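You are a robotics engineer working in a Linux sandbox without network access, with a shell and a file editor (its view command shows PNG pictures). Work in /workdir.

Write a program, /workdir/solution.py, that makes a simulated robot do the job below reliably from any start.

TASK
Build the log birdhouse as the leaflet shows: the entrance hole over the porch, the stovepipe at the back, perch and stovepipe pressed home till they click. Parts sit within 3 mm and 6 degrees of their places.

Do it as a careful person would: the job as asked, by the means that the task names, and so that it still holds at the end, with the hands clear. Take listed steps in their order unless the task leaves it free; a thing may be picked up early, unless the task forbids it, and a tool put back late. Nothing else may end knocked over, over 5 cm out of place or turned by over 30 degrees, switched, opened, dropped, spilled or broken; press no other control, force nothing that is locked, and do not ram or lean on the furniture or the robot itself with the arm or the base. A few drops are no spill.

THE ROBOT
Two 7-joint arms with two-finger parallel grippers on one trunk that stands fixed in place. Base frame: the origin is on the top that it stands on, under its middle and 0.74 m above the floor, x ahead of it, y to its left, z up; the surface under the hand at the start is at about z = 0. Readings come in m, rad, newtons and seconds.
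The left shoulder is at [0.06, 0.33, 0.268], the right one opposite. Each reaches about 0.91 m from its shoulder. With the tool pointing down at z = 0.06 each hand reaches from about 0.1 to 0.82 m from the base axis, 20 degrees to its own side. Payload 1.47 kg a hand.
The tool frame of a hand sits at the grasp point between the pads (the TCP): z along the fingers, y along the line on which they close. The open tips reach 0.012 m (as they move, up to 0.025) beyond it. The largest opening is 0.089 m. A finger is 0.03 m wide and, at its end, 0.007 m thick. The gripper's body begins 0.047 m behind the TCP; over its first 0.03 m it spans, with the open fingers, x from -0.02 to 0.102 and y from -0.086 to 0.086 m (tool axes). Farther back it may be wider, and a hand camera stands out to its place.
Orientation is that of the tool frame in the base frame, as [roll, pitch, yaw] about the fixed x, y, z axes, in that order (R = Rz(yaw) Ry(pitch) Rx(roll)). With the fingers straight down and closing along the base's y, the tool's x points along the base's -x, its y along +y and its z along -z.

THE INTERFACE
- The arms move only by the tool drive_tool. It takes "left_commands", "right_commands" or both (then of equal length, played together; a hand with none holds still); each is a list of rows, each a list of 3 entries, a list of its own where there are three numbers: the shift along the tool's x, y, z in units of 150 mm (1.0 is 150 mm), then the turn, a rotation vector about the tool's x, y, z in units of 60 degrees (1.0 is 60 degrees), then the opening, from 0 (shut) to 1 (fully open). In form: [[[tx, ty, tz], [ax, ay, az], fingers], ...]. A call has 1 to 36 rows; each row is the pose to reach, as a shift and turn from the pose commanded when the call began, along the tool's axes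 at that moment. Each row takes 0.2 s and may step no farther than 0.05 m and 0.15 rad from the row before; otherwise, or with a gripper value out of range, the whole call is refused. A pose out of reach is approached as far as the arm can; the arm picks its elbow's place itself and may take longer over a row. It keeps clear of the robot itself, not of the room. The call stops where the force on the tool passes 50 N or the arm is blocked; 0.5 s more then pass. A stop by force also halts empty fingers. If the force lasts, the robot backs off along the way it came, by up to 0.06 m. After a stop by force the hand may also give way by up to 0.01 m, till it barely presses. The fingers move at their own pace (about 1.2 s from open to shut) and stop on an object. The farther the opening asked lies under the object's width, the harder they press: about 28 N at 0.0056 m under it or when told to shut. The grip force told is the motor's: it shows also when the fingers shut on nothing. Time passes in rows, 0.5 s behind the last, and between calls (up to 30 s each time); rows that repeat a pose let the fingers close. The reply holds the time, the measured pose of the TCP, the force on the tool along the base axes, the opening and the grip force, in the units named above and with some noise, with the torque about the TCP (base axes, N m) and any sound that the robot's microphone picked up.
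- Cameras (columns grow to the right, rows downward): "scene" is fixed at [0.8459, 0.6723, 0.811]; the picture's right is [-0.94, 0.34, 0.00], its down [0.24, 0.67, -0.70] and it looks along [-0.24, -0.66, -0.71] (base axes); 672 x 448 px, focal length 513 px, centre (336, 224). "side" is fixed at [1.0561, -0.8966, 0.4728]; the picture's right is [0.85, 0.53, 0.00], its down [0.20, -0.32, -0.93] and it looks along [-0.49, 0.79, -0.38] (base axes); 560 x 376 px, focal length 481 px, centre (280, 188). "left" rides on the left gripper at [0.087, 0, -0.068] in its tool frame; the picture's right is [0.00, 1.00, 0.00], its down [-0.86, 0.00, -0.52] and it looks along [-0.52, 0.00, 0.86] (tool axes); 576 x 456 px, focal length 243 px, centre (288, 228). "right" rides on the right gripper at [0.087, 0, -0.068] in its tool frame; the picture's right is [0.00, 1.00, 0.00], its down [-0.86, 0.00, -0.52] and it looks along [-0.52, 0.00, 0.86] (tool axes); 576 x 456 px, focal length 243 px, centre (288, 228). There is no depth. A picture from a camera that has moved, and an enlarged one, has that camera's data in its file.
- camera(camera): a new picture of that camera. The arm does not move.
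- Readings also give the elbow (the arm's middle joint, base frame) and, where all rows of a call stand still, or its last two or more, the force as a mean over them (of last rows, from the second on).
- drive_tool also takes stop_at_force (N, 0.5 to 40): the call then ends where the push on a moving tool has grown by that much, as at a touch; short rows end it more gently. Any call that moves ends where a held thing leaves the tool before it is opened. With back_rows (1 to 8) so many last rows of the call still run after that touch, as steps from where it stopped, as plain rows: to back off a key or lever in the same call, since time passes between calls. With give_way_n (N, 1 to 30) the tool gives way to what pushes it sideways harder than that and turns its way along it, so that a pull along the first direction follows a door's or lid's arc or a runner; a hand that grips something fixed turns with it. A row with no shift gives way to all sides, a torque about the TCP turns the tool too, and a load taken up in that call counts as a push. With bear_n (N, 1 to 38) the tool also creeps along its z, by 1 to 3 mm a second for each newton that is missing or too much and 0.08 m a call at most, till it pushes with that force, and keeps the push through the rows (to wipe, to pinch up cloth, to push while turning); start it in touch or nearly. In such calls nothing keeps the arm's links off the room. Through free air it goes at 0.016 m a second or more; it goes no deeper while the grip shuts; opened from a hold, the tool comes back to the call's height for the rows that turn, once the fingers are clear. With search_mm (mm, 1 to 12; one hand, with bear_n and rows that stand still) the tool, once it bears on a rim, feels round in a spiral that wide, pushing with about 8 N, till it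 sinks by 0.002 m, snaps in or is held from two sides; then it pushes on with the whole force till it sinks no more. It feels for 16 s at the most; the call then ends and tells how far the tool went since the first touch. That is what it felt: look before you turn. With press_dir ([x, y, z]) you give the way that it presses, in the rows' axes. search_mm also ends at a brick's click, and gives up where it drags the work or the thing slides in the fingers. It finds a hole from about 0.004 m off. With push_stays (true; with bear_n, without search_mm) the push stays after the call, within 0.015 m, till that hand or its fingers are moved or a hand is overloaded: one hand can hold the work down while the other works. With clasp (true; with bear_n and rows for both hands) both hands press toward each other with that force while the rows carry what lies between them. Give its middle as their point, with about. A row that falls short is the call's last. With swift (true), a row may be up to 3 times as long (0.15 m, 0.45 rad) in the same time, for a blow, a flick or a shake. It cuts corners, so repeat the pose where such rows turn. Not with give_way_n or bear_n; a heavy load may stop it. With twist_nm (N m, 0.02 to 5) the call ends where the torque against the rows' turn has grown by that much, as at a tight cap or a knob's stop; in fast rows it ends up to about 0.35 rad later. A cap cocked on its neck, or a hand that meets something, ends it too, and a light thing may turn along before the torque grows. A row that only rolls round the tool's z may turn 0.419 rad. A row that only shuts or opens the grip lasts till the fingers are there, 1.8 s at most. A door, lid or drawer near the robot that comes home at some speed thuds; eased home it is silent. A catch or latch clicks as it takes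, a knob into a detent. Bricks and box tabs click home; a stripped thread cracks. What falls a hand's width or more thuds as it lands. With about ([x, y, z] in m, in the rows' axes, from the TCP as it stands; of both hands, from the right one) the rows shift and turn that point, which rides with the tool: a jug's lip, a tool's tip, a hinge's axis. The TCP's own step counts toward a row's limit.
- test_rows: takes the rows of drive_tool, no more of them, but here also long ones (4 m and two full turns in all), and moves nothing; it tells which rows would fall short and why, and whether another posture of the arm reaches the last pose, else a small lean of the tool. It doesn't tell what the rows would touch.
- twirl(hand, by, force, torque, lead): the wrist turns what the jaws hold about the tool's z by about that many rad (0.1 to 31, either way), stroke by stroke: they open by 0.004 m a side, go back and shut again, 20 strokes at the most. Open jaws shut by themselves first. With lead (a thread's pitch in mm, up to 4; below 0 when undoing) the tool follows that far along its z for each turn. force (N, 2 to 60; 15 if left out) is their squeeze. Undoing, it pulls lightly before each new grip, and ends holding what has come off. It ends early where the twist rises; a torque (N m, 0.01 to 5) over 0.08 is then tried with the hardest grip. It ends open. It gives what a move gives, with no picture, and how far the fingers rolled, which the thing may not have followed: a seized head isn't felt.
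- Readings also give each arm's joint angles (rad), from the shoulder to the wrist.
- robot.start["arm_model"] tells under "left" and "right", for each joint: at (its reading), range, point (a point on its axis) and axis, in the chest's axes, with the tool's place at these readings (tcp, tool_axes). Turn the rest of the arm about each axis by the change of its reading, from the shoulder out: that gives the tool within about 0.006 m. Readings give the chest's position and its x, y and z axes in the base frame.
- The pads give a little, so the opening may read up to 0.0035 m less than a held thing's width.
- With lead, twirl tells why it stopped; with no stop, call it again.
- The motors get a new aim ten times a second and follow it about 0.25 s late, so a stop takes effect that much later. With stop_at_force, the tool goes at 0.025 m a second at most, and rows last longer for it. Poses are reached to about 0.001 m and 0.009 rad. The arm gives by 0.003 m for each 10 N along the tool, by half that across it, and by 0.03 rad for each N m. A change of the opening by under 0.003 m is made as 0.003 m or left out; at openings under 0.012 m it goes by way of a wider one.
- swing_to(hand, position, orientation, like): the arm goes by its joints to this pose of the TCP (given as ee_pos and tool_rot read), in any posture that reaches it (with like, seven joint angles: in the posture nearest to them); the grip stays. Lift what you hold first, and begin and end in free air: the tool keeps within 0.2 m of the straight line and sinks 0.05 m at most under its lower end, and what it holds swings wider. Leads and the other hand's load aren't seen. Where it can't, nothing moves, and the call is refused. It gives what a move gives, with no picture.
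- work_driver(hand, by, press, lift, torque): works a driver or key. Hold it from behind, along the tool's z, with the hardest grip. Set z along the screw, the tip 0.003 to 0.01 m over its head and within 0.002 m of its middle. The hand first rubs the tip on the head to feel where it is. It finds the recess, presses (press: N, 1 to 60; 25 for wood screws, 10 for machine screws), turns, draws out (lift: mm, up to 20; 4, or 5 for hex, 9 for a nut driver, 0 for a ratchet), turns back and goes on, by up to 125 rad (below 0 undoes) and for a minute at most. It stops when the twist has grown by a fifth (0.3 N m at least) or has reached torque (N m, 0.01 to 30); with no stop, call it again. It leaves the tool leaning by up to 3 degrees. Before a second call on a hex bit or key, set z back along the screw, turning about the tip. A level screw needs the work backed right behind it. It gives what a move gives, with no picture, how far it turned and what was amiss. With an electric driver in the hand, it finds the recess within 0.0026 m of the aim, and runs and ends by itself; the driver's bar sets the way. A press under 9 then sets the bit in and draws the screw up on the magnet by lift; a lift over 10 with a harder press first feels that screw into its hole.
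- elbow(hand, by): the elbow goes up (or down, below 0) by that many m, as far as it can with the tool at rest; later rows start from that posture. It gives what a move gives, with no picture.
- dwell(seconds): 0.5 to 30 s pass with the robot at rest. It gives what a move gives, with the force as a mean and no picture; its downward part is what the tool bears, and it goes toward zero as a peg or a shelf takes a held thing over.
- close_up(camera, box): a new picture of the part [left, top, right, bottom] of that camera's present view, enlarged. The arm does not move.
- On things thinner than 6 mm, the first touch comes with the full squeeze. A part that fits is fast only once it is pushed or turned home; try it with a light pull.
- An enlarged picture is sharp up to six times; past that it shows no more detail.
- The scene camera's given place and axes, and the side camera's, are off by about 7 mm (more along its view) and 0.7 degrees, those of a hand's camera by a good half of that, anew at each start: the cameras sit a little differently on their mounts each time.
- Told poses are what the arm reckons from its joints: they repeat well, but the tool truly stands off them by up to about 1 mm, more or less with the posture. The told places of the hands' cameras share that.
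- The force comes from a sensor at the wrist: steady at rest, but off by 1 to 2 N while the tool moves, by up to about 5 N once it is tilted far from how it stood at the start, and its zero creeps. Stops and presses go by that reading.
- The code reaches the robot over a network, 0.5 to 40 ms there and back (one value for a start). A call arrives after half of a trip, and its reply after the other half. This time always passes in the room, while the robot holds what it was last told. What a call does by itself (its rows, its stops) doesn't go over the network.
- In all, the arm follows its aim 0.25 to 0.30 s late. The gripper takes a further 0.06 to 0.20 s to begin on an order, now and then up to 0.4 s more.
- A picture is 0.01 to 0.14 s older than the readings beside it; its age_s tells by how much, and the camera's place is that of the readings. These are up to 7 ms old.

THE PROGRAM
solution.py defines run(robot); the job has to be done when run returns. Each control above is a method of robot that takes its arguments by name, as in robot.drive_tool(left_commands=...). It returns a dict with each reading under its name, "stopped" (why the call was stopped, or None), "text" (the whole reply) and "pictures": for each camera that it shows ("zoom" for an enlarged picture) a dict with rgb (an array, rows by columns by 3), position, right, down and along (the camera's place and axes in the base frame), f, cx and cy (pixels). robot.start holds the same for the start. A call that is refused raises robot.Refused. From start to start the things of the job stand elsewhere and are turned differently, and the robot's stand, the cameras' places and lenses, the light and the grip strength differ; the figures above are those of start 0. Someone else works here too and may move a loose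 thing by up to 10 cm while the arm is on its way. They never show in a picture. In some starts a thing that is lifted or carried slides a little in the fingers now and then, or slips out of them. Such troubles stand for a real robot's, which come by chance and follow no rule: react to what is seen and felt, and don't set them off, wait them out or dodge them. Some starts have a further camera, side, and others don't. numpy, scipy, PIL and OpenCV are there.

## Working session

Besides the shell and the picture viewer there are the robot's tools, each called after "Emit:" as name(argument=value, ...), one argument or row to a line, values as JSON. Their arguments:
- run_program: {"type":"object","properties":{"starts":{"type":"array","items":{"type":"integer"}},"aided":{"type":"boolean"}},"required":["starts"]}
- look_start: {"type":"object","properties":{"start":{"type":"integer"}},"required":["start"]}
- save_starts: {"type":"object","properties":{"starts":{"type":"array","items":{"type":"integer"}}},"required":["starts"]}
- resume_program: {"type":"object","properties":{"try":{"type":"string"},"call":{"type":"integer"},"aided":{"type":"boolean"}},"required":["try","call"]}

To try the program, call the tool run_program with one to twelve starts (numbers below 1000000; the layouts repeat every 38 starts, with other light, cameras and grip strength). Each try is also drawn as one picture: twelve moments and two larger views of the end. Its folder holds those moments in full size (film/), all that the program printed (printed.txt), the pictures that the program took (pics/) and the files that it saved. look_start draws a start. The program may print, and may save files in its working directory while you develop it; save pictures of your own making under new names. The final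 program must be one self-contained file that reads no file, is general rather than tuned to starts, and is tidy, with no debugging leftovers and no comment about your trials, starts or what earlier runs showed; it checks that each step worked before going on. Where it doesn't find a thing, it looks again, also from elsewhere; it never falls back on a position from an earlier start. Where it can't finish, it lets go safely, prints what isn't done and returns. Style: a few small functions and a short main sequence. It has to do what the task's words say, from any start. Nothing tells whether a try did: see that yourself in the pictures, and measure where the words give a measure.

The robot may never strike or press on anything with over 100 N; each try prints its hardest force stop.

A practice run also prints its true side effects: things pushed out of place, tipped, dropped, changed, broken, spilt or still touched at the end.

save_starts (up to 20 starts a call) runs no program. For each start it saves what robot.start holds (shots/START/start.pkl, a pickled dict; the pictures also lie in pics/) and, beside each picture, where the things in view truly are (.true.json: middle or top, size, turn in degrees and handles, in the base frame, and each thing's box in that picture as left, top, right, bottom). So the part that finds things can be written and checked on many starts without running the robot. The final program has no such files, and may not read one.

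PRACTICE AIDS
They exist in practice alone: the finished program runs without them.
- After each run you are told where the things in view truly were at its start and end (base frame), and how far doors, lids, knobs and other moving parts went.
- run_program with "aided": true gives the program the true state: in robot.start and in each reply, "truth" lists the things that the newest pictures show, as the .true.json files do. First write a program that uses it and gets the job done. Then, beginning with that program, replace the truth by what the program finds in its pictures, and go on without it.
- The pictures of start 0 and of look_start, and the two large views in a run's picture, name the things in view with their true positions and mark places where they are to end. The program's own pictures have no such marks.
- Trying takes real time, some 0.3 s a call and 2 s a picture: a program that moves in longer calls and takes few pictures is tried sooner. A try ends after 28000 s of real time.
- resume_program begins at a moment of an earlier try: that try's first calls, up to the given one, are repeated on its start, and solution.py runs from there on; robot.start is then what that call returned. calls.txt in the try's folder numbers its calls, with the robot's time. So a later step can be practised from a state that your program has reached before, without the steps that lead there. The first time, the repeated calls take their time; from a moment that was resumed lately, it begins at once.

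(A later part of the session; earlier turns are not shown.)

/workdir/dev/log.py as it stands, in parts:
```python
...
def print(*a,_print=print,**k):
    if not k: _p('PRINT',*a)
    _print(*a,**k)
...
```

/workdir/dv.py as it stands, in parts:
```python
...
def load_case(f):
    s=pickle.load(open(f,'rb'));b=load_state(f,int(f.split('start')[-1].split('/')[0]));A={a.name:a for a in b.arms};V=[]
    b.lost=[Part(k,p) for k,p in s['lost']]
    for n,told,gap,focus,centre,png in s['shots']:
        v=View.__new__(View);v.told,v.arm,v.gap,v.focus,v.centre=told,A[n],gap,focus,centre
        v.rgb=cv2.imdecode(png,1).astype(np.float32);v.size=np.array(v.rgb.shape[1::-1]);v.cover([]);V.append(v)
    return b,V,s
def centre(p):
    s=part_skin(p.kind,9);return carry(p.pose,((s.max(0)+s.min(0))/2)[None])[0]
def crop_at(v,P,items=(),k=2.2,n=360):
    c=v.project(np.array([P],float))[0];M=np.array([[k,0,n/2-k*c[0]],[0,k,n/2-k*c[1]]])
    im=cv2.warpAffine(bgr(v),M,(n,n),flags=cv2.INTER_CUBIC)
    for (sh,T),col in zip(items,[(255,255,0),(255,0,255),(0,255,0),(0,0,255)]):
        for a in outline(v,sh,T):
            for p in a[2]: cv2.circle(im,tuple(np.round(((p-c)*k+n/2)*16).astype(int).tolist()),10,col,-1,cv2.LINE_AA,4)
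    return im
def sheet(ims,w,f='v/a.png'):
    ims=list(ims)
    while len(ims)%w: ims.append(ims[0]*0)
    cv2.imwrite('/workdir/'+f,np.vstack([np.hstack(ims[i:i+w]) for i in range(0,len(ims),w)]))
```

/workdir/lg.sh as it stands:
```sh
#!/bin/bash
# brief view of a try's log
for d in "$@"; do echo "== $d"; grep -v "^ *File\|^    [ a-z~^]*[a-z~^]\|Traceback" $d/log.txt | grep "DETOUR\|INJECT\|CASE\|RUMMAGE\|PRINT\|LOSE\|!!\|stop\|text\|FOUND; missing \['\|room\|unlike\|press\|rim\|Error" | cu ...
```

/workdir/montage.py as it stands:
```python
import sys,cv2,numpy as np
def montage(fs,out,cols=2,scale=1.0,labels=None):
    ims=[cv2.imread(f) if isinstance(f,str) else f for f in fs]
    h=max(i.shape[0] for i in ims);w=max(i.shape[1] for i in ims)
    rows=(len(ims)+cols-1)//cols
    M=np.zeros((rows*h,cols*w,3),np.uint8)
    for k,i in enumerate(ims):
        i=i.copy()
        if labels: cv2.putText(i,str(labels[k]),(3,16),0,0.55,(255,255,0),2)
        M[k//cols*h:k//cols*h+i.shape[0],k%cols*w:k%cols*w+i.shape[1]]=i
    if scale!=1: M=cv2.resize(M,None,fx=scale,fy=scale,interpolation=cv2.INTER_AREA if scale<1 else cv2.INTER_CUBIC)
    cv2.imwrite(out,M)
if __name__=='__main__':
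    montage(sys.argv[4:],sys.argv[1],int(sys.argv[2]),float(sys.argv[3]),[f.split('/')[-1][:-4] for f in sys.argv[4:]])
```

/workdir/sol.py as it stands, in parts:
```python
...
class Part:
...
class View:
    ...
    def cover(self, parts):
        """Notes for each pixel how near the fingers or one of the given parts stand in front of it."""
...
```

Emit:
run_program(
  starts=[46,51,53,54],
  aided=true,
)

```text
start 46: the program ran to its end; ended at 1134 s after 652 calls; force stops 0; side effects: none; picture: runs/048_start46/film.png
truly, at the start (base frame, m): split sill log middle [0.691, 0.02, 0.014], turned 92.0 degrees; split sill log middle [0.634, 0.05, 0.014], turned 90.0 degrees; notched log middle [0.67, -0.15, 0.02], turned 90.0 degrees; notched log middle [0.67, -0.32, 0.02], turned 90.0 degrees; notched log middle [0.628, -0.16, 0.02], turned -93.0 degrees; notched log middle [0.616, -0.32, 0.02], turned 90.0 degrees; notched log middle [0.562, -0.15, 0.02], turned 90.0 degrees; notched log middle [0.562, -0.32, 0.02], turned 90.0 degrees; notched log middle [0.508, -0.15, 0.02], turned 90.0 degrees; notched log middle [0.508, -0.32, 0.02], turned 90.0 degrees; notched log middle [0.454, -0.15, 0.02], turned 90.0 degrees; notched log middle [0.454, -0.32, 0.02], turned 90.0 degrees; notched log middle [0.4, -0.15, 0.02], turned 90.0 degrees; notched log middle [0.39, -0.366, 0.02], turned 86.0 degrees; entrance gable middle [0.465, 0.185, 0.049], turned 180.0 degrees; plain gable middle [0.432, 0.26, 0.049], turned 6.0 degrees
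truly, at the end (base frame, m): split sill log middle [0.464, 0.002, 0.026], turned 0.0 degrees; split sill log middle [0.464, 0.099, 0.026], turned 0.0 degrees; notched log middle [0.535, -0.13, 0.02], turned -171.0 degrees; notched log middle [0.512, 0.051, 0.076], turned -90.0 degrees; notched log middle [0.464, 0.003, 0.043], turned 180.0 degrees; notched log middle [0.464, 0.002, 0.065], turned -180.0 degrees; notched log middle [0.464, 0.098, 0.043], turned 0.0 degrees; notched log middle [0.465, 0.099, 0.065], turned 180.0 degrees; notched log middle [0.512, 0.05, 0.032], turned -90.0 degrees; notched log middle [0.512, 0.051, 0.054], turned -90.0 degrees; notched log middle [0.416, 0.051, 0.032], turned 90.0 degrees; notched log middle [0.417, 0.051, 0.054], turned -90.0 degrees; notched log middle [0.401, -0.129, 0.02], turned 90.0 degrees; notched log middle [0.417, 0.05, 0.076], turned 90.0 degrees; entrance gable middle [0.465, 0.185, 0.049], turned 180.0 degrees; plain gable middle [0.432, 0.26, 0.049], turned 6.0 degrees
sill: the sill is not where it was
log: injected
log: the log is not where it was
log: the log is not where it was
log: injected
log: the log is not where it was
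log: the log is not where it was
log: the log is not where it was
log: injected
log: the log is not where it was
log: the log is not where it was
Stopped: the log could not be put in. Not put in: log, log, entrance gable, plain gable, roof, stovepipe.
END real 1615 leant 0

start 51: the program ran to its end; ended at 710 s after 388 calls; force stops 0; side effects: none; picture: runs/048_start51/film.png
truly, at the start (base frame, m): split sill log middle [0.686, -0.05, 0.014], turned 90.0 degrees; split sill log middle [0.634, -0.05, 0.014], turned 90.0 degrees; notched log middle [0.67, -0.25, 0.02], turned 90.0 degrees; notched log middle [0.67, -0.42, 0.02], turned 90.0 degrees; notched log middle [0.616, -0.25, 0.02], turned 90.0 degrees; notched log middle [0.616, -0.42, 0.02], turned 90.0 degrees; notched log middle [0.562, -0.25, 0.02], turned 90.0 degrees; notched log middle [0.562, -0.42, 0.02], turned 90.0 degrees; notched log middle [0.508, -0.25, 0.02], turned 90.0 degrees; notched log middle [0.508, -0.42, 0.02], turned 90.0 degrees; notched log middle [0.454, -0.25, 0.02], turned 90.0 degrees; notched log middle [0.454, -0.42, 0.02], turned 90.0 degrees; notched log middle [0.375, -0.255, 0.02], turned -83.0 degrees; notched log middle [0.4, -0.458, 0.02], turned 81.0 degrees; entrance gable middle [0.465, 0.085, 0.049], turned -180.0 degrees; plain gable middle [0.465, 0.145, 0.049], turned -180.0 degrees
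truly, at the end (base frame, m): split sill log middle [0.465, -0.003, 0.026], turned 0.0 degrees; split sill log middle [0.512, -0.079, 0.028], turned 2.0 degrees; notched log middle [0.67, -0.25, 0.02], turned 90.0 degrees; notched log middle [0.67, -0.42, 0.02], turned 90.0 degrees; notched log middle [0.616, -0.25, 0.02], turned 90.0 degrees; notched log middle [0.616, -0.42, 0.02], turned 90.0 degrees; notched log middle [0.55, -0.268, 0.02], turned -60.0 degrees; notched log middle [0.562, -0.42, 0.02], turned 90.0 degrees; notched log middle [0.58, 0.141, 0.02], turned -90.0 degrees; notched log middle [0.508, -0.42, 0.02], turned 90.0 degrees; notched log middle [0.44, -0.299, 0.02], turned 60.0 degrees; notched log middle [0.454, -0.42, 0.02], turned 90.0 degrees; notched log middle [0.375, -0.255, 0.02], turned -83.0 degrees; notched log middle [0.4, -0.458, 0.02], turned 81.0 degrees; entrance gable middle [0.465, 0.085, 0.049], turned -180.0 degrees; plain gable middle [0.465, 0.145, 0.049], turned -180.0 degrees
perch: injected
sill: injected
sill: injected
sill: the fingers cannot get at the sill
sill: the fingers cannot get at the sill
sill: the fingers cannot get at the sill
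sill: the fingers cannot get at the sill
sill: the fingers cannot get at the sill
Stopped: the sill could not be put in. Not put in: sill, log, log, log, log, log, log, log, log, log, log, log, log, entrance gable, plain gable, roof, stovepipe.
END real 884 leant 0

start 53: the program ran to its end; ended at 1304 s after 688 calls; force stops 0; side effects: none; picture: runs/048_start53/film.png
truly, at the start (base frame, m): split sill log middle [0.686, 0.0, 0.014], turned 90.0 degrees; split sill log middle [0.634, 0.0, 0.014], turned 90.0 degrees; notched log middle [0.67, -0.2, 0.02], turned 90.0 degrees; notched log middle [0.67, -0.37, 0.02], turned 90.0 degrees; notched log middle [0.616, -0.2, 0.02], turned 90.0 degrees; notched log middle [0.617, -0.397, 0.02], turned 80.0 degrees; notched log middle [0.562, -0.2, 0.02], turned 90.0 degrees; notched log middle [0.562, -0.37, 0.02], turned 90.0 degrees; notched log middle [0.508, -0.2, 0.02], turned 90.0 degrees; notched log middle [0.508, -0.37, 0.02], turned 90.0 degrees; notched log middle [0.454, -0.2, 0.02], turned 90.0 degrees; notched log middle [0.454, -0.37, 0.02], turned 90.0 degrees; notched log middle [0.349, -0.111, 0.011], turned -90.0 degrees; notched log middle [0.4, -0.37, 0.02], turned 90.0 degrees; entrance gable middle [0.465, 0.135, 0.049], turned 180.0 degrees; plain gable middle [0.465, 0.195, 0.049], turned 180.0 degrees
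truly, at the end (base frame, m): split sill log middle [0.466, 0.048, 0.026], turned 0.0 degrees; split sill log middle [0.466, -0.048, 0.026], turned -180.0 degrees; notched log middle [0.466, -0.048, 0.043], turned 0.0 degrees; notched log middle [0.513, -0.001, 0.076], turned -90.0 degrees; notched log middle [0.418, 0.0, 0.032], turned 90.0 degrees; notched log middle [0.465, -0.048, 0.065], turned 180.0 degrees; notched log middle [0.563, -0.2, 0.02], turned 90.0 degrees; notched log middle [0.464, 0.048, 0.065], turned 180.0 degrees; notched log middle [0.54, -0.199, 0.021], turned 90.0 degrees; notched log middle [0.513, 0.0, 0.054], turned -90.0 degrees; notched log middle [0.514, 0.0, 0.032], turned -90.0 degrees; notched log middle [0.417, -0.001, 0.076], turned -90.0 degrees; notched log middle [0.465, 0.048, 0.043], turned 0.0 degrees; notched log middle [0.417, 0.0, 0.054], turned 90.0 degrees; entrance gable middle [0.465, 0.135, 0.049], turned 180.0 degrees; plain gable middle [0.465, 0.195, 0.049], turned 180.0 degrees
perch: injected
sill: injected
sill: the part slipped out of the fingers
sill: the sill is not where it was
log: the right arm was stopped (stopped in row 3 (right hand): the held thing left the tool; the commanded pose is now the measured one)
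log: the log is not where it was
log: injected
log: injected
log: the fingers cannot get at the log
log: the fingers cannot get at the log
log: the fingers cannot get at the log
log: the fingers cannot get at the log
log: the fingers cannot get at the log
Stopped: the log could not be put in. Not put in: log, log, entrance gable, plain gable, roof, stovepipe.
END real 1756 leant 0

start 54: the program ran to its end; ended at 1323 s after 767 calls; force stops 0; side effects: none; picture: runs/048_start54/film.png
truly, at the start (base frame, m): split sill log middle [0.686, 0.05, 0.014], turned 90.0 degrees; split sill log middle [0.634, 0.05, 0.014], turned 90.0 degrees; notched log middle [0.738, -0.139, 0.011], turned 93.0 degrees; notched log middle [0.69, -0.348, 0.02], turned 67.0 degrees; notched log middle [0.633, -0.13, 0.02], turned -73.0 degrees; notched log middle [0.616, -0.32, 0.02], turned 90.0 degrees; notched log middle [0.562, -0.15, 0.02], turned 90.0 degrees; notched log middle [0.557, -0.36, 0.02], turned -80.0 degrees; notched log middle [0.508, -0.15, 0.02], turned 90.0 degrees; notched log middle [0.508, -0.32, 0.02], turned 90.0 degrees; notched log middle [0.454, -0.15, 0.02], turned 90.0 degrees; notched log middle [0.454, -0.32, 0.02], turned 90.0 degrees; notched log middle [0.337, -0.196, 0.011], turned -91.0 degrees; notched log middle [0.365, -0.361, 0.02], turned -63.0 degrees; entrance gable middle [0.418, 0.211, 0.049], turned 24.0 degrees; plain gable middle [0.57, 0.252, 0.049], turned 26.0 degrees
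truly, at the end (base frame, m): split sill log middle [0.464, 0.098, 0.026], turned 0.0 degrees; split sill log middle [0.465, 0.002, 0.026], turned 1.0 degrees; notched log middle [0.465, 0.002, 0.087], turned 1.0 degrees; notched log middle [0.464, 0.098, 0.087], turned 0.0 degrees; notched log middle [0.465, 0.002, 0.043], turned -179.0 degrees; notched log middle [0.465, 0.002, 0.065], turned -179.0 degrees; notched log middle [0.464, 0.098, 0.043], turned -180.0 degrees; notched log middle [0.513, 0.05, 0.076], turned 91.0 degrees; notched log middle [0.512, 0.051, 0.032], turned -89.0 degrees; notched log middle [0.513, 0.05, 0.054], turned -89.0 degrees; notched log middle [0.417, 0.05, 0.032], turned 90.0 degrees; notched log middle [0.464, 0.098, 0.065], turned 180.0 degrees; notched log middle [0.416, 0.049, 0.054], turned -90.0 degrees; notched log middle [0.417, 0.049, 0.076], turned 91.0 degrees; entrance gable middle [0.512, 0.05, 0.127], turned -90.0 degrees; plain gable middle [0.469, 0.078, 0.11], turned -71.0 degrees
perch: injected
log: the log is not where it was
log: injected
log: injected
log: injected
log: the log is not where it was
plain gable: injected
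plain gable: the fingers cannot get at the plain gable
plain gable: the gable is not in the fingers
plain gable: the fingers cannot get at the plain gable
plain gable: the fingers cannot get at the plain gable
plain gable: the fingers cannot get at the plain gable
plain gable: the fingers cannot get at the plain gable
Stopped: the plain gable could not be put in. Not put in: plain gable, roof, stovepipe.
END real 1852 leant 0
```

```bash
cd /workdir && W=250 N=120 ./lg.sh runs/048_start46 | grep -v "press\|rim\|heard\|stop:" | tail -42
```

```text
== runs/048_start46
 102  169s DETOUR sill left w22 cost 5.4 at [633.7  50.7   8.9] to [560. 340.   9.] tilt 0/0 G [35.   0.  26.9] open 32 real 292
 156  259s LOSE sill [694.1  20.5   9. ]
 156  259s PRINT sill: the sill is not where it was
 174  292s RUMMAGE sill [694.1  20.5  30. ] (array([627.2,  64.8,   8. ]), '0.90')
 174  292s CASE 156 views 3 truth [(' sill log', 626, 64, 14, 92.0, 0)] found [('sill', 627, 65, 14, 92, 0)]
 174  292s DETOUR sill left w22 cost 4.8 at [627.1  64.9   8.9] to [560. 370.   9.] tilt 0/0 G [35.   0.  26.9] open 32 real 428
 271  442s INJECT log [ 403.9 -112.7  118.5] f 0.09
 271  442s PRINT log: injected
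 271  442s LOSE log [ 403.9 -112.7  118.5]
 288  465s RUMMAGE log [ 403.9 -112.7   30. ] (array([ 401.3, -128.1,   17.8]), '0.84')
 288  465s CASE 273 views 4 truth [('tched log', 401, -129, 20, 90.0, 0)] found [('log', 402, -128, 20, 90, 0)]
 296  489s PRINT log: the log is not where it was
 399  664s INJECT log [534.6  24.3 121.5] f 0.80
 399  664s PRINT log: injected
 399  664s LOSE log [534.6  24.3 121.5]
 417  687s RUMMAGE log [534.6  24.3  30. ] (array([555.2,  13.8,  31.3]), '0.86')
 417  687s CASE 401 views 4 truth [('tched log', 555, 12, 32, 106.0, 90)] found [('log', 555, 14, 31, 106, 87)]
 417  687s DETOUR log right w22 cost 14.0 at [555.2  13.7  30.8] to [560.  -90.   19.8] tilt 15/17 G [-32.   20.8   6.7] open 32 real 918
 604 1044s PRINT log: the log is not where it was
 626 1070s INJECT log [520.4 -12.4 122. ] f 0.34
 626 1070s PRINT log: injected
 626 1070s LOSE log [520.4 -12.4 122. ]
 640 1086s RUMMAGE log [520.4 -12.4  30. ] (array([ 535.6, -129.1,   18.9]), '0.84')
 640 1086s CASE 628 views 4 truth [('tched log', 535, -130, 20, -171.0, 90)] found [('log', 536, -129, 20, 9, 85)]
 643 1114s PRINT log: the log is not where it was
 649 1128s PRINT Stopped: the log could not be put in. Not put in: log, log, entrance gable, plain gable, roof, stovepipe.
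 652 1134s PRINT END real 1615 leant 0
```

```bash
cd /workdir && cat dv.py; cat t_r.py
```

```text
import pickle,glob,time,json,sys
from montage import montage
exec(open('/workdir/sol.py').read())
np.set_printoptions(precision=2,suppress=True,linewidth=170)
def data(i):
    f=sorted(glob.glob(f'/workdir/runs/*_start{i}/views.pkl'))[0]
    yb,out=pickle.load(open(f,'rb'))
    class Rb: start=pickle.load(open(f'/workdir/shots/{i}/start.pkl','rb'))
    arms={n:Arm(Rb,n) for n in('left','right')};V={}
    for n,tag,gap,pic,tool in out:
        arms[n].gap=gap;v=View(pic,arms[n]);v.read=tool;V.setdefault((n,tag),[]).append(v)
    return yb,arms,V
def truth(i):
    d=json.load(open(f'/workdir/shots/{i}/pics/000_scene.true.json'));return d['things'] if isinstance(d,dict) else d
def bgr(v): return v.rgb[...,::-1].astype(np.uint8).copy()
def draw(v,items,crop=None,im=None):
    im=bgr(v) if im is None else im
    P=[a[2] for sh,T in items for a in outline(v,sh,T)]
    if not P: return im if not crop else cv2.resize(im,(crop,crop))
    P=np.concatenate(P)
    if crop:
        c=(P.max(0)+P.min(0))/2;k=min(6,crop/((P.max(0)-P.min(0)).max()+30))
        im=cv2.warpAffine(im,np.array([[k,0,crop/2-k*c[0]],[0,k,crop/2-k*c[1]]]),(crop,crop),flags=cv2.INTER_CUBIC);P=(P-c)*k+crop/2
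    for p in P: cv2.circle(im,tuple(np.round(p*16).astype(int).tolist()),10,(255,255,0),-1,cv2.LINE_AA,4)
    return im
STARTS=(0,2,3,4,7,8,9,11,15,16,18)
def calibrated(i):
    yb,arms,V=data(i);base=None
    for n,a in arms.items():
        a.board_colour=board_colour(V[n,'survey'])
        B=align(SHAPES['base'],shift(465,yb,20),V[n,'calib'][:1],(6,6,.1,.1,.1,3),(8,6,4,3,2))
        def scene(p): return [(v,v.tool@a.lens@twist(p[:6]),SHAPES['base'],B@twist(p[6:])) for v in V[n,'calibz']]
        p=settle(scene,[4,4,5,.6,.6,.6,5,5,.1,.1,.1,2],(24,16,10,6,4,3,2,2))
        a.lens=a.lens@twist(p[:6]);B=B@twist(p[6:])
        if base is None: base=B
        a.offset=base[:3,3]-B[:3,3]
    for vs in V.values():
        for v in vs: v.cover([])
    return base,arms,V
def tpose(t):
    return np.array(t['centre'])*1000,t['yaw'],t['tilt']
def load_state(f,i):
    s=pickle.load(open(f,'rb'))
    class Rb: start=pickle.load(open(f'/workdir/shots/{i%38}/start.pkl','rb'));Refused=KeyError
    b=Bench(Rb);b.fixed=[Part(k,p) for k,p in s['fixed']];b.base=b.fixed[0];b.floor=ground(b.base)
    for k,p,pl in s['parts']:
        q=Part(k,p);q.placed=pl;b.parts.append(q)
    for a in b.arms:
        a.leaflet_top=carry(b.fixed[1].pose,b.fixed[1].shape[0][0][2:4]);a.lens,a.offset,a.board_colour=s['arms'][a.name][:3]
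    return b

def run_views(run,b):
    """call number -> View, for the pictures up to the last state file"""
    s=pickle.load(open(sorted(glob.glob(run+'/state*.pkl'))[-1],'rb'));out={};A={a.name:a for a in b.arms}
    for f in glob.glob(run+'/pics/*_left.json')+glob.glob(run+'/pics/*_right.json'):
        d=json.load(open(f));n=f.split('_')[-1][:-5];d['rgb']=np.zeros((456,576,3),np.uint8)
        t=View(d,A[n]).told
        for c,nm,told,gap in s['views']:
            if nm==n and c not in out and np.abs(told-t).max()<1e-3:
                d['rgb']=cv2.imread(f[:-5]+'.png')[...,::-1];A[n].gap=gap;out[c]=View(d,A[n]);break
    return out
def pic_view(run,b,call,gap=25):
    """the View taken at this call (numbered as in log.txt of a whole run)"""
    cs=[int(l.split()[0]) for l in open(run+'/calls.txt') if l.split()[-1] in('camera','close_up')]
    fs=sorted((f for f in glob.glob(run+'/pics/*.json') if not f.split('/')[-1].startswith('000')),key=lambda f:int(f.split('/')[-1].split('_')[0]))
    f=fs[len(fs)-len(cs)+cs.index(call)];d=json.load(open(f));d['rgb']=cv2.imread(f[:-5]+'.png')[...,::-1]
    a=b.arms[f.endswith('right.json')];a.gap=gap;return View(d,a)
def last_state(run): return load_state(sorted(glob.glob(run+'/state*'))[-1],int(run.split('start')[-1]))
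def load_case(f):
    s=pickle.load(open(f,'rb'));b=load_state(f,int(f.split('start')[-1].split('/')[0]));A={a.name:a for a in b.arms};V=[]
    b.lost=[Part(k,p) for k,p in s['lost']]
    for n,told,gap,focus,centre,png in s['shots']:
        v=View.__new__(View);v.told,v.arm,v.gap,v.focus,v.centre=told,A[n],gap,focus,centre
        v.rgb=cv2.imdecode(png,1).astype(np.float32);v.size=np.array(v.rgb.shape[1::-1]);v.cover([]);V.append(v)
    return b,V,s
def centre(p):
    s=part_skin(p.kind,9);return carry(p.pose,((s.max(0)+s.min(0))/2)[None])[0]
def crop_at(v,P,items=(),k=2.2,n=360):
    c=v.project(np.array([P],float))[0];M=np.array([[k,0,n/2-k*c[0]],[0,k,n/2-k*c[1]]])
    im=cv2.warpAffine(bgr(v),M,(n,n),flags=cv2.INTER_CUBIC)
    for (sh,T),col in zip(items,[(255,255,0),(255,0,255),(0,255,0),(0,0,255)]):
        for a in outline(v,sh,T):
            for p in a[2]: cv2.circle(im,tuple(np.round(((p-c)*k+n/2)*16).astype(int).tolist()),10,col,-1,cv2.LINE_AA,4)
    return im
def sheet(ims,w,f='v/a.png'):
    ims=list(ims)
    while len(ims)%w: ims.append(ims[0]*0)
    cv2.imwrite('/workdir/'+f,np.vstack([np.hstack(ims[i:i+w]) for i in range(0,len(ims),w)]))
from dv import *
def show(p,V): return (p.kind,*centre(p).round().astype(int).tolist(),round(heading(p.pose)),round(np.degrees(np.arccos(np.clip(p.pose[2,2],-1,1)))),'%.2f'%support(p.shape,p.pose,best_views(V,p.pose[:3,3])))
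if __name__=='__main__':
  for f in sys.argv[1:]:
    t=time.time();b,V,s=load_case(f);old=list(b.parts)
    b.scan=lambda *a:[];b.look=lambda *a,**k:None
    got=[]
    for p in b.lost: b.inspect(p,V)
    for v in V: v.cover([])
    print(f[5:-4],len(V),'%.0fs'%(time.time()-t),b.missing(),[show(p,V) for p in b.parts if p not in old],'| truth',[(t['name'][-5:],*(np.multiply(t['centre'],1000)).round().astype(int).tolist(),t['yaw'],t['tilt']) for t in s['truth']] or [(k,*centre(Part(k,T)).round().tolist()) for k,T in s['found']],flush=True)
```

```bash
cd /workdir && grep -n "" runs/048_start46/log.txt | sed -n '/ 288  465s RUMM/,+14p' | cut -c1-190; tail -22 runs/048_start46/log.txt | cut -c1-190; grep -n -B8 " 604 1044s PRINT" runs/048_start46/log.txt | cut -c1-190
```

```text
109: 288  465s RUMMAGE log [ 403.9 -112.7   30. ] (array([ 401.3, -128.1,   17.8]), '0.84')
110: 288  465s FOUND; missing [] [('lo', 402, -128, 20, 0)]
111: 288  465s CASE 273 views 4 truth [('tched log', 401, -129, 20, 90.0, 0)] found [('log', 402, -128, 20, 90, 0)]
112: 288  465s FETCH log left w22 cost 0.5 at [ 401.7 -128.    19.6] to [417.6  51.2  31.4] tilt 0/0 G [-0.  -0.  16.9] open 32 real 610
113: 294  488s  refine log sup 0.88 [0.7 0.3 0.1 0.  0.  0.1] z 19.8 roll -0
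114: 296  489s  refine log sup 0.86 [ 1.2 -0.1 -0.  32.1 -0.  -0. ] z 19.7 roll 32
115: 296  489s  fetched the log is not where it was gap 32.0 q3 0.01
116: 296  489s PRINT log: the log is not where it was
117: 296  489s FETCH log right w22 cost 3.3 at [ 401.6 -126.1   19.7] to [417.6  51.2  31.4] tilt 15/17 G [-0.   6.4 20.9] open 32 real 626
118: 303  501s  refine log sup 0.85 [ 0.7 -0.6  0.4 25.6  0.1  0.1] z 19.8 roll 58
119: 303  501s  fetched the log is not where it was gap 31.2 q3 -0.06
120: 303  501s PRINT log: the log is not where it was
121: 303  501s FETCH log left w22 cost 0.7 at [ 454.2 -148.1   19.6] to [417.6  51.2  31.4] tilt 0/0 G [-0.   0.  16.9] open 32 real 642
122: 309  520s  refine log sup 0.86 [-0.5 -0.2  0.1 -0.   0.  -0.1] z 19.8 roll 0
123: 311  522s  refine log sup 0.92 [-1.  -0.1 -0.1 -0.   0.  -0. ] z 19.6 roll -0
 614 1055s  refine log sup 0.66 [ 0.2  0.2 -0.1  2.2 -0.  -0. ] z 19.8 roll 31
 616 1056s  refine log sup 0.63 [-0.  -0.3  0.2  0.9  0.   0. ] z 19.8 roll 32
 617 1058s  feel (6,) short 0.0 [-0.5 -0.2 -0.4] F [-0.4  0.  -0.7]
 618 1060s  feel (4, 1) short 0.0 [-0.6  0.3  0.3] F [-0.6  0.  -0.5]
 621 1062s  inhand None gap 22.4 sup 0.62 slip [-0.6  0.   0.   1.8  0.   0.1] vs goal [-95.8 192.1 -53.9  34.1   0.2   0.2]
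 621 1062s  fetched None gap 22.4 q3 0.00
 626 1070s INJECT log [520.4 -12.4 122. ] f 0.34
 626 1070s PRINT log: injected
 626 1070s LOSE log [520.4 -12.4 122. ]
 640 1086s RUMMAGE log [520.4 -12.4  30. ] (array([ 535.6, -129.1,   18.9]), '0.84')
 640 1086s FOUND; missing [] [('lo', 536, -129, 20, -85)]
 640 1086s CASE 628 views 4 truth [('tched log', 535, -130, 20, -171.0, 90)] found [('log', 536, -129, 20, 9, 85)]
 640 1086s FETCH log right w22 cost 5.7 at [ 402.4 -125.4   19.8] to [465.7  99.1  89.9] tilt 21/45 G [ 5.2 16.3 17.6] open 32 real 1586
 643 1114s  refine log sup 0.86 [ 1.9  0.2 -0.3 -9.9 -0.1 -0. ] z 19.8 roll 48
 643 1114s  fetched the log is not where it was gap 32.0 q3 -0.07
 643 1114s PRINT log: the log is not where it was
 643 1114s FETCH log left w22 cost 3.8 at [ 402.  -123.5   19.8] to [465.7  99.1  85.9] tilt 21/36 G [-5.2 13.  20.2] open 32 real 1605
 649 1128s  refine log sup 0.98 [ -4.8   0.1  -0.2 -47.8  -0.   -0.1] z 19.7 roll 0
 649 1128s  fetched the log is not where it was gap 31.6 q3 0.07
 649 1128s PRINT log: the log is not where it was
 649 1128s PRINT Stopped: the log could not be put in. Not put in: log, log, entrance gable, plain gable, roof, stovepipe.
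 652 1134s PRINT END real 1615 leant 0
286- 595 1019s  feel (4, 1) short 7.7 [-0.  -0.1  7.7] F [-0.4 -0.1  0.5]
287- 596 1022s  press [1.3, 6.0] None [417.9  52.   99. ] [-2.1 -0.2  6.2]
288- 597 1026s  press [2.0, 6.0] None [417.7  50.8  95. ] [-2.5 -1.8  5.8]
289- 600 1029s  seat [-0.1  0.3  0.1  0.1 -0.2  0.3] sup 0.77
290- 600 1029s STEP log
291- 600 1029s FETCH log right w22 cost 5.0 at [560.  -90.   19.8] to [465.7  99.1  85.9] tilt 26/37 G [ 5.2 13.4 19.9] open 32 real 1507
292- 604 1044s  refine log sup 0.52 [ -1.   -0.9   1.3 -81.8   0.    0.2] z 19.8 roll -27
293- 604 1044s  fetched the log is not where it was gap 32.0 q3 -0.01
294: 604 1044s PRINT log: the log is not where it was
```

```bash
cd /workdir && cat src/b_view.py; ls runs/048_start46/d029* runs/048_start46/d030* runs/048_start46/d06*
```

```text
# ---------------------------------------------------------------- fitting shapes to pictures

LENS = np.array([[0, -0.8557, -0.5174, 86.6], [1, 0, 0, 0], [0, -0.5174, 0.8557, -66.4], [0, 0, 0, 1]])


class View:
    """A picture from a hand's camera, with the pose that the tool had."""

    def __init__(self, picture, arm):
        axes = Rotation.from_matrix(np.transpose([picture[k] for k in ('right', 'down', 'along')]))
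        self.told = frame(np.multiply(picture['position'], 1000), axes.as_matrix()) @ inv(LENS)
        self.arm, self.gap = arm, arm.gap
        self.rgb = picture['rgb'].astype(np.float32)
        self.size = np.array(self.rgb.shape[1::-1])
        self.focus, self.centre = picture['f'], np.array([picture['cx'], picture['cy']]) - 0.5
        self.cover([])

    @property
    def tool(self):
        return shift(*self.arm.offset) @ self.told

    @property
    def camera(self):
        return self.tool @ self.arm.lens

    def project(self, points, camera=None):
        seen = carry(inv(self.camera if camera is None else camera), points)
        return seen[..., :2] / np.maximum(seen[..., 2:], 5) * self.focus + self.centre

    def cover(self, parts):
        """Notes for each pixel how near the fingers or one of the given parts stand in front of it."""
        self.nearest = np.full(self.size[::-1], 1e4, np.float32)
        solids = [carry(part.pose, corners) for part in parts for corners, _ in part.shape]
        solids = [(norm(s.mean(0) - self.camera[:3, 3]), s) for s in solids]
        solids += [(0, carry(self.tool, corners)) for corners, _ in hand(self.gap)[:9]]
        for distance, corners in sorted(solids, key=lambda s: -s[0]):
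            rim = cv2.convexHull(self.project(corners).clip(-3e4, 3e4).astype(np.int32))
            cv2.fillConvexPoly(self.nearest, rim, distance)
        self.nearest = cv2.erode(self.nearest, np.ones((5, 5)))

    def shows(self, points, slack=12):
        return pixels(self.nearest, self.project(points)) > norm(points - self.camera[:3, 3], axis=-1) - slack


def pixels(image, places):
    """The image's values at these places, and zero outside it."""
    places = places.astype(np.float32)
    values = cv2.remap(image, np.atleast_2d(places[..., 0]), np.atleast_2d(places[..., 1]), cv2.INTER_LINEAR)
    return values.reshape(places.shape[:-1] + image.shape[2:])


def facing(rim, eye):
    """How squarely a hole in a shape's upper or lower side faces the eye."""
    return np.copysign(1, rim[0, 2]) * (eye[2] - rim[0, 2]) / norm(eye - rim[0])


def outline(view, shape, pose, step=4):
    """For each solid: its colour, points on its visible outline, their pixels and the outward normals there."""
    eye = carry(inv(pose), view.camera[None, :3, 3])[0]
    rims, found = [], []
    for corners, colour in shape:
        if colour == 'hole' and facing(corners, eye) < 0.6:
            continue
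        places = view.project(carry(pose, corners))
        order = cv2.convexHull(places.astype(np.float32), returnPoints=False).ravel()
        order = np.r_[order, order[0]]
        sides = np.diff(places[order], axis=0)
        lengths = norm(sides, axis=1) + 1e-9
        normals = sides[:, ::-1] * (1, -1) / lengths[:, None]
        rims.append((colour, corners[order], lengths, normals, (places[order[1:]] * normals).sum(1)))
    for index, (colour, corners, lengths, normals, _) in enumerate(rims):
        ends = np.r_[0, np.cumsum(lengths)]
        stations = np.linspace(0, ends[-1], int(np.clip(ends[-1] / step, 12, 250)), endpoint=False) + 1e-3
        points = np.transpose([np.interp(stations, ends, corners[:, k]) for k in range(3)])
        places = view.project(carry(pose, points))
        outward = normals[np.minimum(np.searchsorted(ends, stations), len(normals)) - 1]
        keep = ((places > 5) & (places < view.size - 6)).all(1)
        if colour != 'black':
            keep &= view.shows(carry(pose, points))
        for other, (its_colour, _, _, its_normals, bounds) in enumerate(rims):
            if other > index or (other < index and its_colour == colour):
                margin = 0.7 if other > index else -0.1
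                keep &= ((places + outward * margin) @ its_normals.T - bounds).max(1) > (0 if other > index else 0.1)
        if keep.any():
            found.append((colour, points[keep], places[keep], outward[keep]))
    return found


# How a colour stands out from what lies behind it, as weights on the logarithms of red, green and blue.
CONTRAST = {'bark': (1, -1, 0), 'hole': (0, -0.3, 0), 'black': (0, -0.3, 0), 'pale': (0.5, 0.15, -0.5)}


def edges(view, colour, places, normals, reach):
    """How far along each normal the likeliest edge lies, and how strong it is."""
    steps = np.arange(-reach - 1.25, reach + 1.3, 0.5)
    rgb = pixels(view.rgb, places[:, None] + normals[:, None] * steps[:, None])
    drop = np.log(rgb[:, :-3] + 20) - np.log(rgb[:, 3:] + 20)
    strength = norm(rgb[:, :-3] - rgb[:, 3:], axis=2)
    likely = norm(drop, axis=2)
    if colour in CONTRAST:
        likely = np.minimum(likely, 0.25 * likely + 4 * np.maximum(drop @ CONTRAST[colour], 0))
    offsets = (steps[3:] + steps[:-3]) / 2
    peaks = (strength[:, 1:-1] >= strength[:, :-2]) & (strength[:, 1:-1] >= strength[:, 2:])
    merit = likely[:, 1:-1] * peaks * np.exp(-0.5 * (offsets[1:-1] / reach) ** 2)
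    rows, best = np.arange(len(places)), merit.argmax(1) + 1
    before, peak, after = (strength[rows, best + k] for k in (-1, 0, 1))
    fine = np.clip((after - before) / (4 * np.maximum(2 * peak - before - after, 1e-3)), -0.25, 0.25)
    return offsets[best] + fine, likely[rows, best] * peaks[rows, best - 1]


def matches(view, shape, pose, reach):
    """Outline points, the edge pixels found for them, their normals and weights; None if nothing is in view."""
    found = []
    for colour, points, places, normals in outline(view, shape, pose):
        offset, strength = edges(view, colour, places, normals, reach)
        found.append((points, places + normals * offset[:, None], normals, ramp(strength, 0.06, 0.25)))
    return [np.concatenate(column) for column in zip(*found)] or None


def settle(scene, spread, reaches):
    """Finds the parameters, near zero by their spread, for which the outlines lie on the pictures' edges.

    scene(parameters) lists the outlines as (view, camera pose, shape, pose).
    """
    spread = np.array(spread, float)
    values = np.zeros(len(spread))
    for reach in reaches:
        found = [matches(view, shape, view.camera @ inv(camera) @ pose, reach)
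                 for view, camera, shape, pose in scene(values)]
        if not any(found):
            break
        weights = np.concatenate([match[3] for match in found if match])

        def misses(trial):
            return np.concatenate([((view.project(carry(pose, match[0]), camera) - match[1]) * match[2]).sum(1)
                                   for (view, camera, _, pose), match in zip(scene(trial), found) if match])

        miss = misses(values)
        slopes = np.transpose([misses(values + step) - miss for step in np.eye(len(values)) * 0.01]) / 0.01
        change = np.zeros(len(values))
        for scale in (1, 0.5, 0.3, 0.2):
            trust = weights / (1 + ((miss + slopes @ change) / (scale * reach)) ** 2) / reach ** 2
            change = -np.linalg.solve(slopes.T * trust @ slopes + np.diag(spread ** -2),
                                      slopes.T * trust @ miss + values / spread ** 2)
        values = values + change
    return values


def align(shape, pose, views, spread, reaches=(6, 4, 3, 2, 1.5), axes=np.eye(4)):
    """The pose near the given one that the views show; the spread is along and about these axes of the shape."""
    def moved(six):
        return pose @ axes @ twist(six) @ inv(axes)

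    return moved(settle(lambda six: [(v, v.camera, shape, moved(six)) for v in views], spread, reaches))


def marks(shape, pose, views, colours=None):
    """For points on the shape's visible outline (of these colours), how surely each lies on an edge."""
    found = [np.zeros(0)]
    for view in views:
        for colour, _, places, normals in outline(view, shape, pose):
            if colours is None or colour in colours:
                offset, strength = edges(view, colour, places, normals, 2)
                found.append(ramp(strength, 0.05, 0.15) * (np.abs(offset) < 1.1))
    return np.concatenate(found)


def support(shape, pose, views):
    """The share of the shape's visible outline that lies on edges."""
    found = marks(shape, pose, views)
    return found.sum() / max(len(found), 40)


def dark_holes(shape, pose, views):
    """How many times the views show a dark spot where the shape has a hole."""
    count = 0
    for view, rim in itertools.product(views, [rim for rim, colour in shape if colour == 'hole']):
        middle, eye = rim.mean(0), carry(inv(pose), view.camera[None, :3, 3])[0]
        if view.shows(carry(pose, middle[None]))[0] and facing(rim, eye) > 0.3:
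            inner, outer = (pixels(view.rgb, view.project(carry(pose, middle + k * (rim - middle))))[:, 0] + 20
                            for k in (0.5, 1.6))
            count += ramp(np.percentile(outer, 30) / np.percentile(inner, 80), 1.15, 1.8)
    return count


def evidence(shape, pose, views):
    """How much speaks for this pose rather than against it; small features count double."""
    found = np.r_[marks(shape, pose, views), marks(shape, pose, views, ['hole', 'tip'])]
    return (found - 0.5).sum() + 15 * dark_holes(shape, pose, views)
runs/048_start46/d0294_refine.jpg
runs/048_start46/d0296_refine.jpg
runs/048_start46/d0303_refine.jpg
runs/048_start46/d0309_refine.jpg
runs/048_start46/d0600_seat.jpg
runs/048_start46/d0604_refine.jpg
runs/048_start46/d0607_refine.jpg
runs/048_start46/d0610_refine.jpg
runs/048_start46/d0614_refine.jpg
runs/048_start46/d0616_refine.jpg
runs/048_start46/d0621_hand.jpg
runs/048_start46/d0626_lose.jpg
runs/048_start46/d0643_refine.jpg
runs/048_start46/d0649_refine.jpg
```

```bash
cd /workdir && python3 - <<'E'
import cv2,numpy as np
ims=[]
for n in ('0294_refine','0296_refine','0303_refine','0604_refine','0607_refine','0610_refine','0616_refine','0643_refine','0649_refine'):
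    im=cv2.imread(f'runs/048_start46/d{n}.jpg');c=im[130:400,110:470];c=cv2.resize(c,None,fx=1.4,fy=1.4,interpolation=cv2.INTER_CUBIC);cv2.putText(c,n,(5,20),0,.6,(0,0,255),2);ims.append(c)
cv2.imwrite('v/a.png',np.vstack([np.hstack(ims[i:i+3]) for i in(0,3,6)]))
E
sed -n 294,303p runs/048_start46/log.txt | cut -c1-170
```

```text
 604 1044s PRINT log: the log is not where it was
 604 1044s FETCH log right w22 cost 2.2 at [561.  -88.4  19.8] to [465.7  99.1  85.9] tilt 8/19 G [-0.  -6.2 18.3] open 32 real 1517
 607 1048s  refine log sup 0.66 [ 1.   4.8  2.4 26.8  0.  -0.2] z 19.8 roll 0
 607 1048s  fetched the log is not where it was gap 32.0 q3 -0.10
 607 1048s PRINT log: the log is not where it was
 607 1048s FETCH log right w22 cost 1.2 at [559.9 -93.8  19.8] to [465.7  99.1  85.9] tilt 15/15 G [ 5.2  0.  21.5] open 32 real 1520
 610 1051s  refine log sup 0.66 [-0.3 -0.2  0.  29.3  0.   0.1] z 19.8 roll 29
 610 1051s  fetched the log is not where it was gap 32.0 q3 -0.10
 610 1051s PRINT log: the log is not where it was
 610 1051s FETCH log right w22 cost 2.7 at [560.3 -93.6  19.8] to [465.7  99.1  85.9] tilt 8/21 G [-0.   7.9 20.4] open 32 real 1524
```

View /workdir/v/a.png

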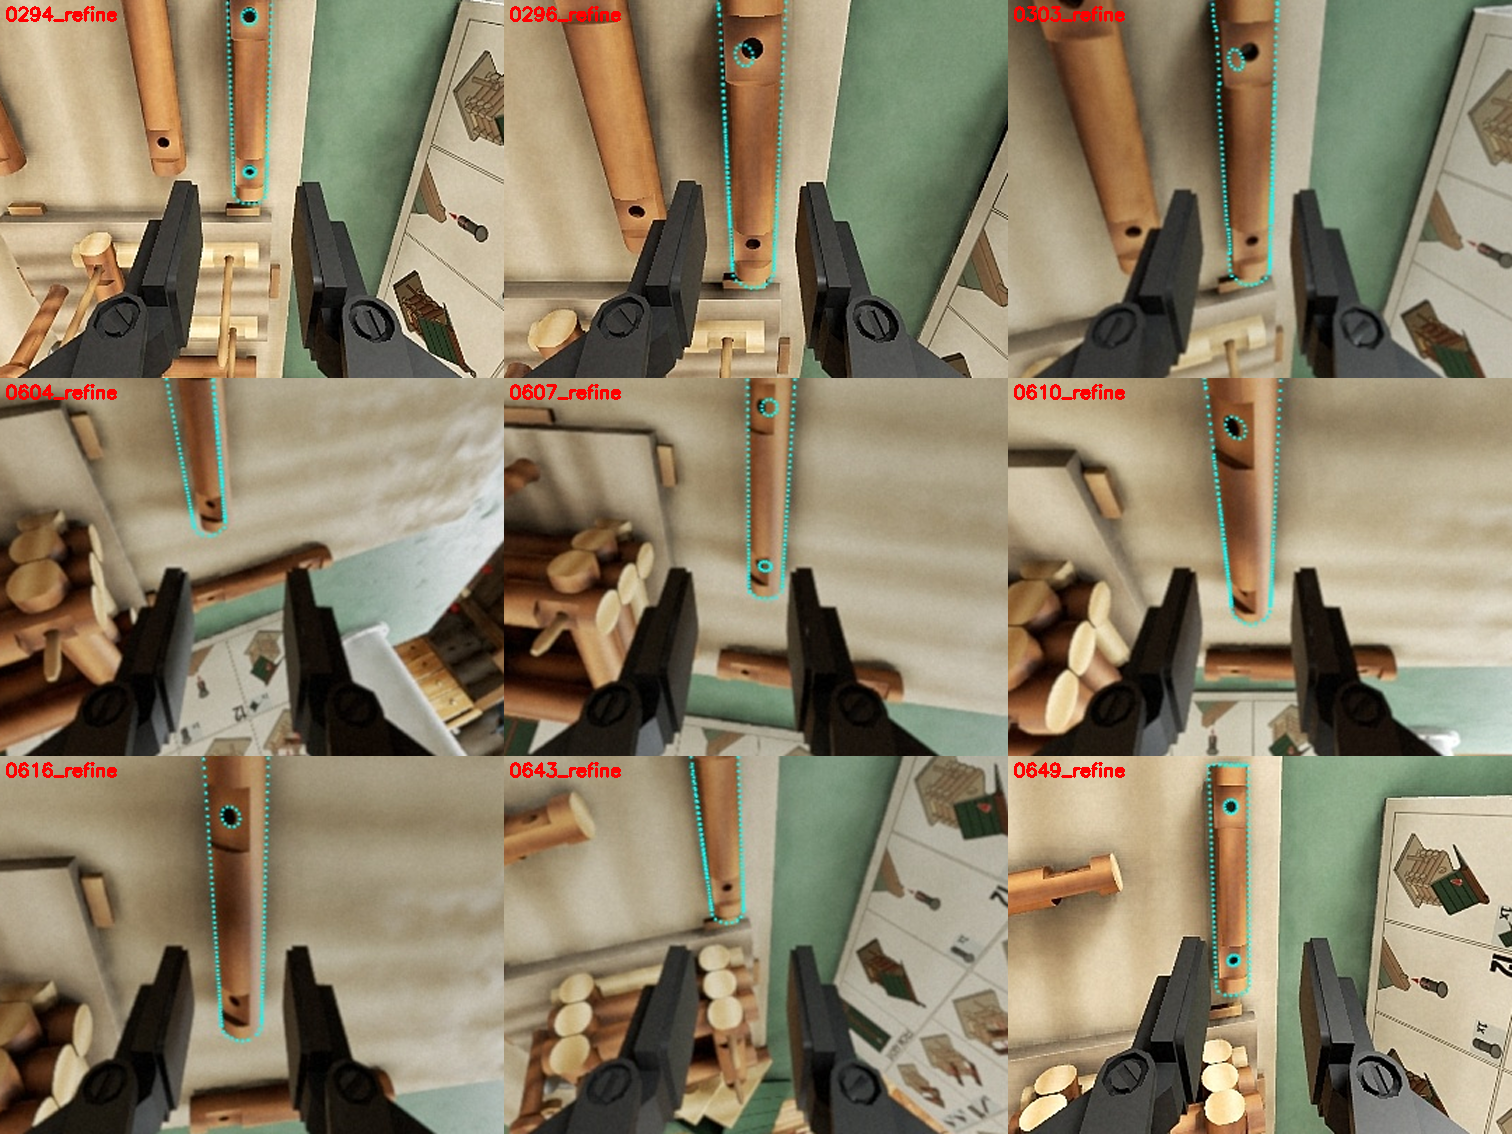

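```bash
cd /workdir && W=250 N=120 ./lg.sh runs/048_start51 | grep -v "press\|rim\|heard\|stop:" | tail -32 | head -20;  W=250 N=120 ./lg.sh runs/048_start53 | grep -v "press\|rim\|heard\|stop:" | tail -26 | head -16; W=250 N=120 ./lg.sh runs/048_start54 | grep -v "press\|rim\|heard\|stop:" | tail -28 | head -18
```

```text
 172  302s LOSE sill [493.5  -9.7 111. ]
 186  318s RUMMAGE sill [493.5  -9.7  30. ] (array([514.6, -23. ,  20.4]), '0.94')
 186  318s CASE 174 views 4 truth [(' sill log', 515, -21, 26, 18.0, 0)] found [('sill', 515, -23, 25, 18, 0)]
 186  318s DETOUR sill left w22 cost 6.0 at [514.6 -22.8  20.1] to [580. 140.   9.] tilt 0/0 G [-55.    0.   26.9] open 32 real 442
 256  440s INJECT sill [507.5 -82.7 111.1] f 0.67
 256  440s PRINT sill: injected
 256  440s LOSE sill [507.5 -82.7 111.1]
 270  456s RUMMAGE sill [507.5 -82.7  30. ] (array([512. , -83.3,  31.1]), '0.97')
 270  456s CASE 258 views 4 truth [(' sill log', 512, -79, 28, 2.0, 138)] found [('sill', 512, -80, 27, 2, 140)]
 270  456s DETOUR log right w22 cost 3.9 at [ 508.  -250.9   19.5] to [580.  140.   19.8] tilt 15/15 G [-5.2 -0.  19. ] open 32 real 612
 292  506s LOSE sill [512.2 -83.3  31.2]
 292  506s PRINT sill: the fingers cannot get at the sill
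 305  522s RUMMAGE sill [512.2 -83.3  30. ] (array([512.1, -83.4,  31.2]), '0.96')
 305  522s CASE 292 views 4 truth [(' sill log', 512, -79, 28, 2.0, 138)] found [('sill', 512, -80, 27, 2, 140)]
 305  522s DETOUR log right w22 cost 4.5 at [ 561.5 -250.9   19.5] to [ 550.  -270.    19.8] tilt 0/0 G [ 0.   0.  16.9] open 32 real 697
 326  580s LOSE sill [512.  -83.4  31.2]
 326  580s PRINT sill: the fingers cannot get at the sill
 339  598s RUMMAGE sill [512.  -83.4  30. ] (array([512.1, -83.5,  31. ]), '0.99')
 339  598s CASE 326 views 4 truth [(' sill log', 512, -79, 28, 2.0, 138)] found [('sill', 512, -80, 27, 2, 140)]
 339  598s DETOUR log right w22 cost 3.3 at [ 453.7 -250.9   19.6] to [ 440.  -300.    19.8] tilt 15/15 G [-5.2  0.  19. ] open 32 real 777
 500  834s INJECT log [464.2 -75.  122.6] f 0.67
 500  834s PRINT log: injected
 500  834s LOSE log [464.2 -75.  122.6]
 514  851s RUMMAGE log [464.2 -75.   30. ] (array([ 434.2, -153.9,   19.2]), '0.88')
 514  851s CASE 502 views 4 truth [('tched log', 432, -154, 20, 166.0, 90)] found [('log', 434, -154, 20, 167, 88)]
 590  998s DETOUR log right w22 cost 11.5 at [ 434.4 -153.8   19.7] to [ 550.  -330.    19.8] tilt 15/18 G [-0.  21.   6.2] open 32 real 1348
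 637 1095s LOSE log [ 564.  -199.    19.7]
 637 1095s PRINT log: the fingers cannot get at the log
 650 1136s RUMMAGE log [ 564. -199.   30.] (array([ 564.7, -200.1,   18.9]), '0.98')
 650 1136s CASE 637 views 4 truth [('tched log', 563, -200, 20, 90.0, 0)] found [('log', 565, -200, 20, 90, 0)]
 650 1136s LOSE log [ 541.8 -198.7   19.7]
 650 1136s PRINT log: the fingers cannot get at the log
 662 1181s RUMMAGE log [ 541.8 -198.7   30. ] (array([ 541.7, -198.9,   19.4]), '0.96')
 662 1181s CASE 650 views 4 truth [('tched log', 540, -199, 21, 90.0, 155)] found [('log', 542, -199, 20, 90, 28)]
 662 1181s LOSE log [ 564.7 -200.    19.6]
 662 1181s PRINT log: the fingers cannot get at the log
 678 1032s LOSE gable [428.   64.  185.2]
 692 1049s RUMMAGE gable [428.  64.  30.] (array([459.4,  74.7, 107.2]), '0.82')
 692 1049s CASE 680 views 4 truth [('nce gable', 518, 50, 128, -90.0, 10), ('ain gable', 481, 76, 125, -85.0, 53)] found [('gable', 482, 77, 124, 96, 54)]
 692 1049s LOSE gable [459.4  74.7 107.2]
 692 1049s PRINT plain gable: the fingers cannot get at the plain gable
 704 1094s RUMMAGE gable [459.4  74.7  30. ] (array([455.5,  74. , 113.7]), '0.62')
 704 1094s CASE 692 views 4 truth [('nce gable', 518, 50, 128, -90.0, 10), ('ain gable', 481, 76, 125, -85.0, 53)] found [('gable', 480, 76, 127, 93, 61)]
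 704 1094s DETOUR-PASS gable left w78 cost 9.3 at [455.6  74.  113.7] to [630.   0. 220.] tilt 31/42 G [ 7.5 15.5 28.4] open 87.8 real 1559
 713 1137s PRINT plain gable: the gable is not in the fingers
 713 1137s LOSE gable [457.   74.5 124.7]
 728 1156s RUMMAGE gable [457.   74.5  30. ] (array([443.5,  69.1, 107.2]), '0.71')
 728 1156s CASE 715 views 4 truth [('ain gable', 469, 78, 110, -71.0, 86)] found [('gable', 470, 78, 109, 109, 87)]
 728 1156s LOSE gable [443.4  69.2 107.1]
 728 1156s PRINT plain gable: the fingers cannot get at the plain gable
 740 1200s RUMMAGE gable [443.4  69.2  30. ] (array([443.3,  69.1, 107.2]), '0.74')
 740 1200s CASE 728 views 4 truth [('ain gable', 469, 78, 110, -71.0, 86)] found [('gable', 470, 79, 109, 109, 86)]
 740 1200s LOSE gable [443.2  69.2 107.1]
 740 1200s PRINT plain gable: the fingers cannot get at the plain gable
```

```bash
cd /workdir && python3 - <<'E'
from dv import *
ims=[]
for r in ('51','53','54'):
    f=sorted(glob.glob(f'runs/048_start{r}/case*.pkl'))[-1]
    b,V,s=load_case(f);k,T=s['found'][0];p=Part(k,T);print(f,k,centre(p),len(V))
    for v in V: v.cover([])
    ims+=[crop_at(v,centre(p),[(p.shape,T)],k=1.8,n=380) for v in (V*4)[:4]]
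sheet(ims,4)
E
```

```text
runs/048_start51/case0373.pkl sill [511.88 -79.89  27.24] 4
runs/048_start53/case0674.pkl log [ 541.86 -198.91   19.72] 4
runs/048_start54/case0752.pkl gable [470.18  78.55 108.55] 4
```

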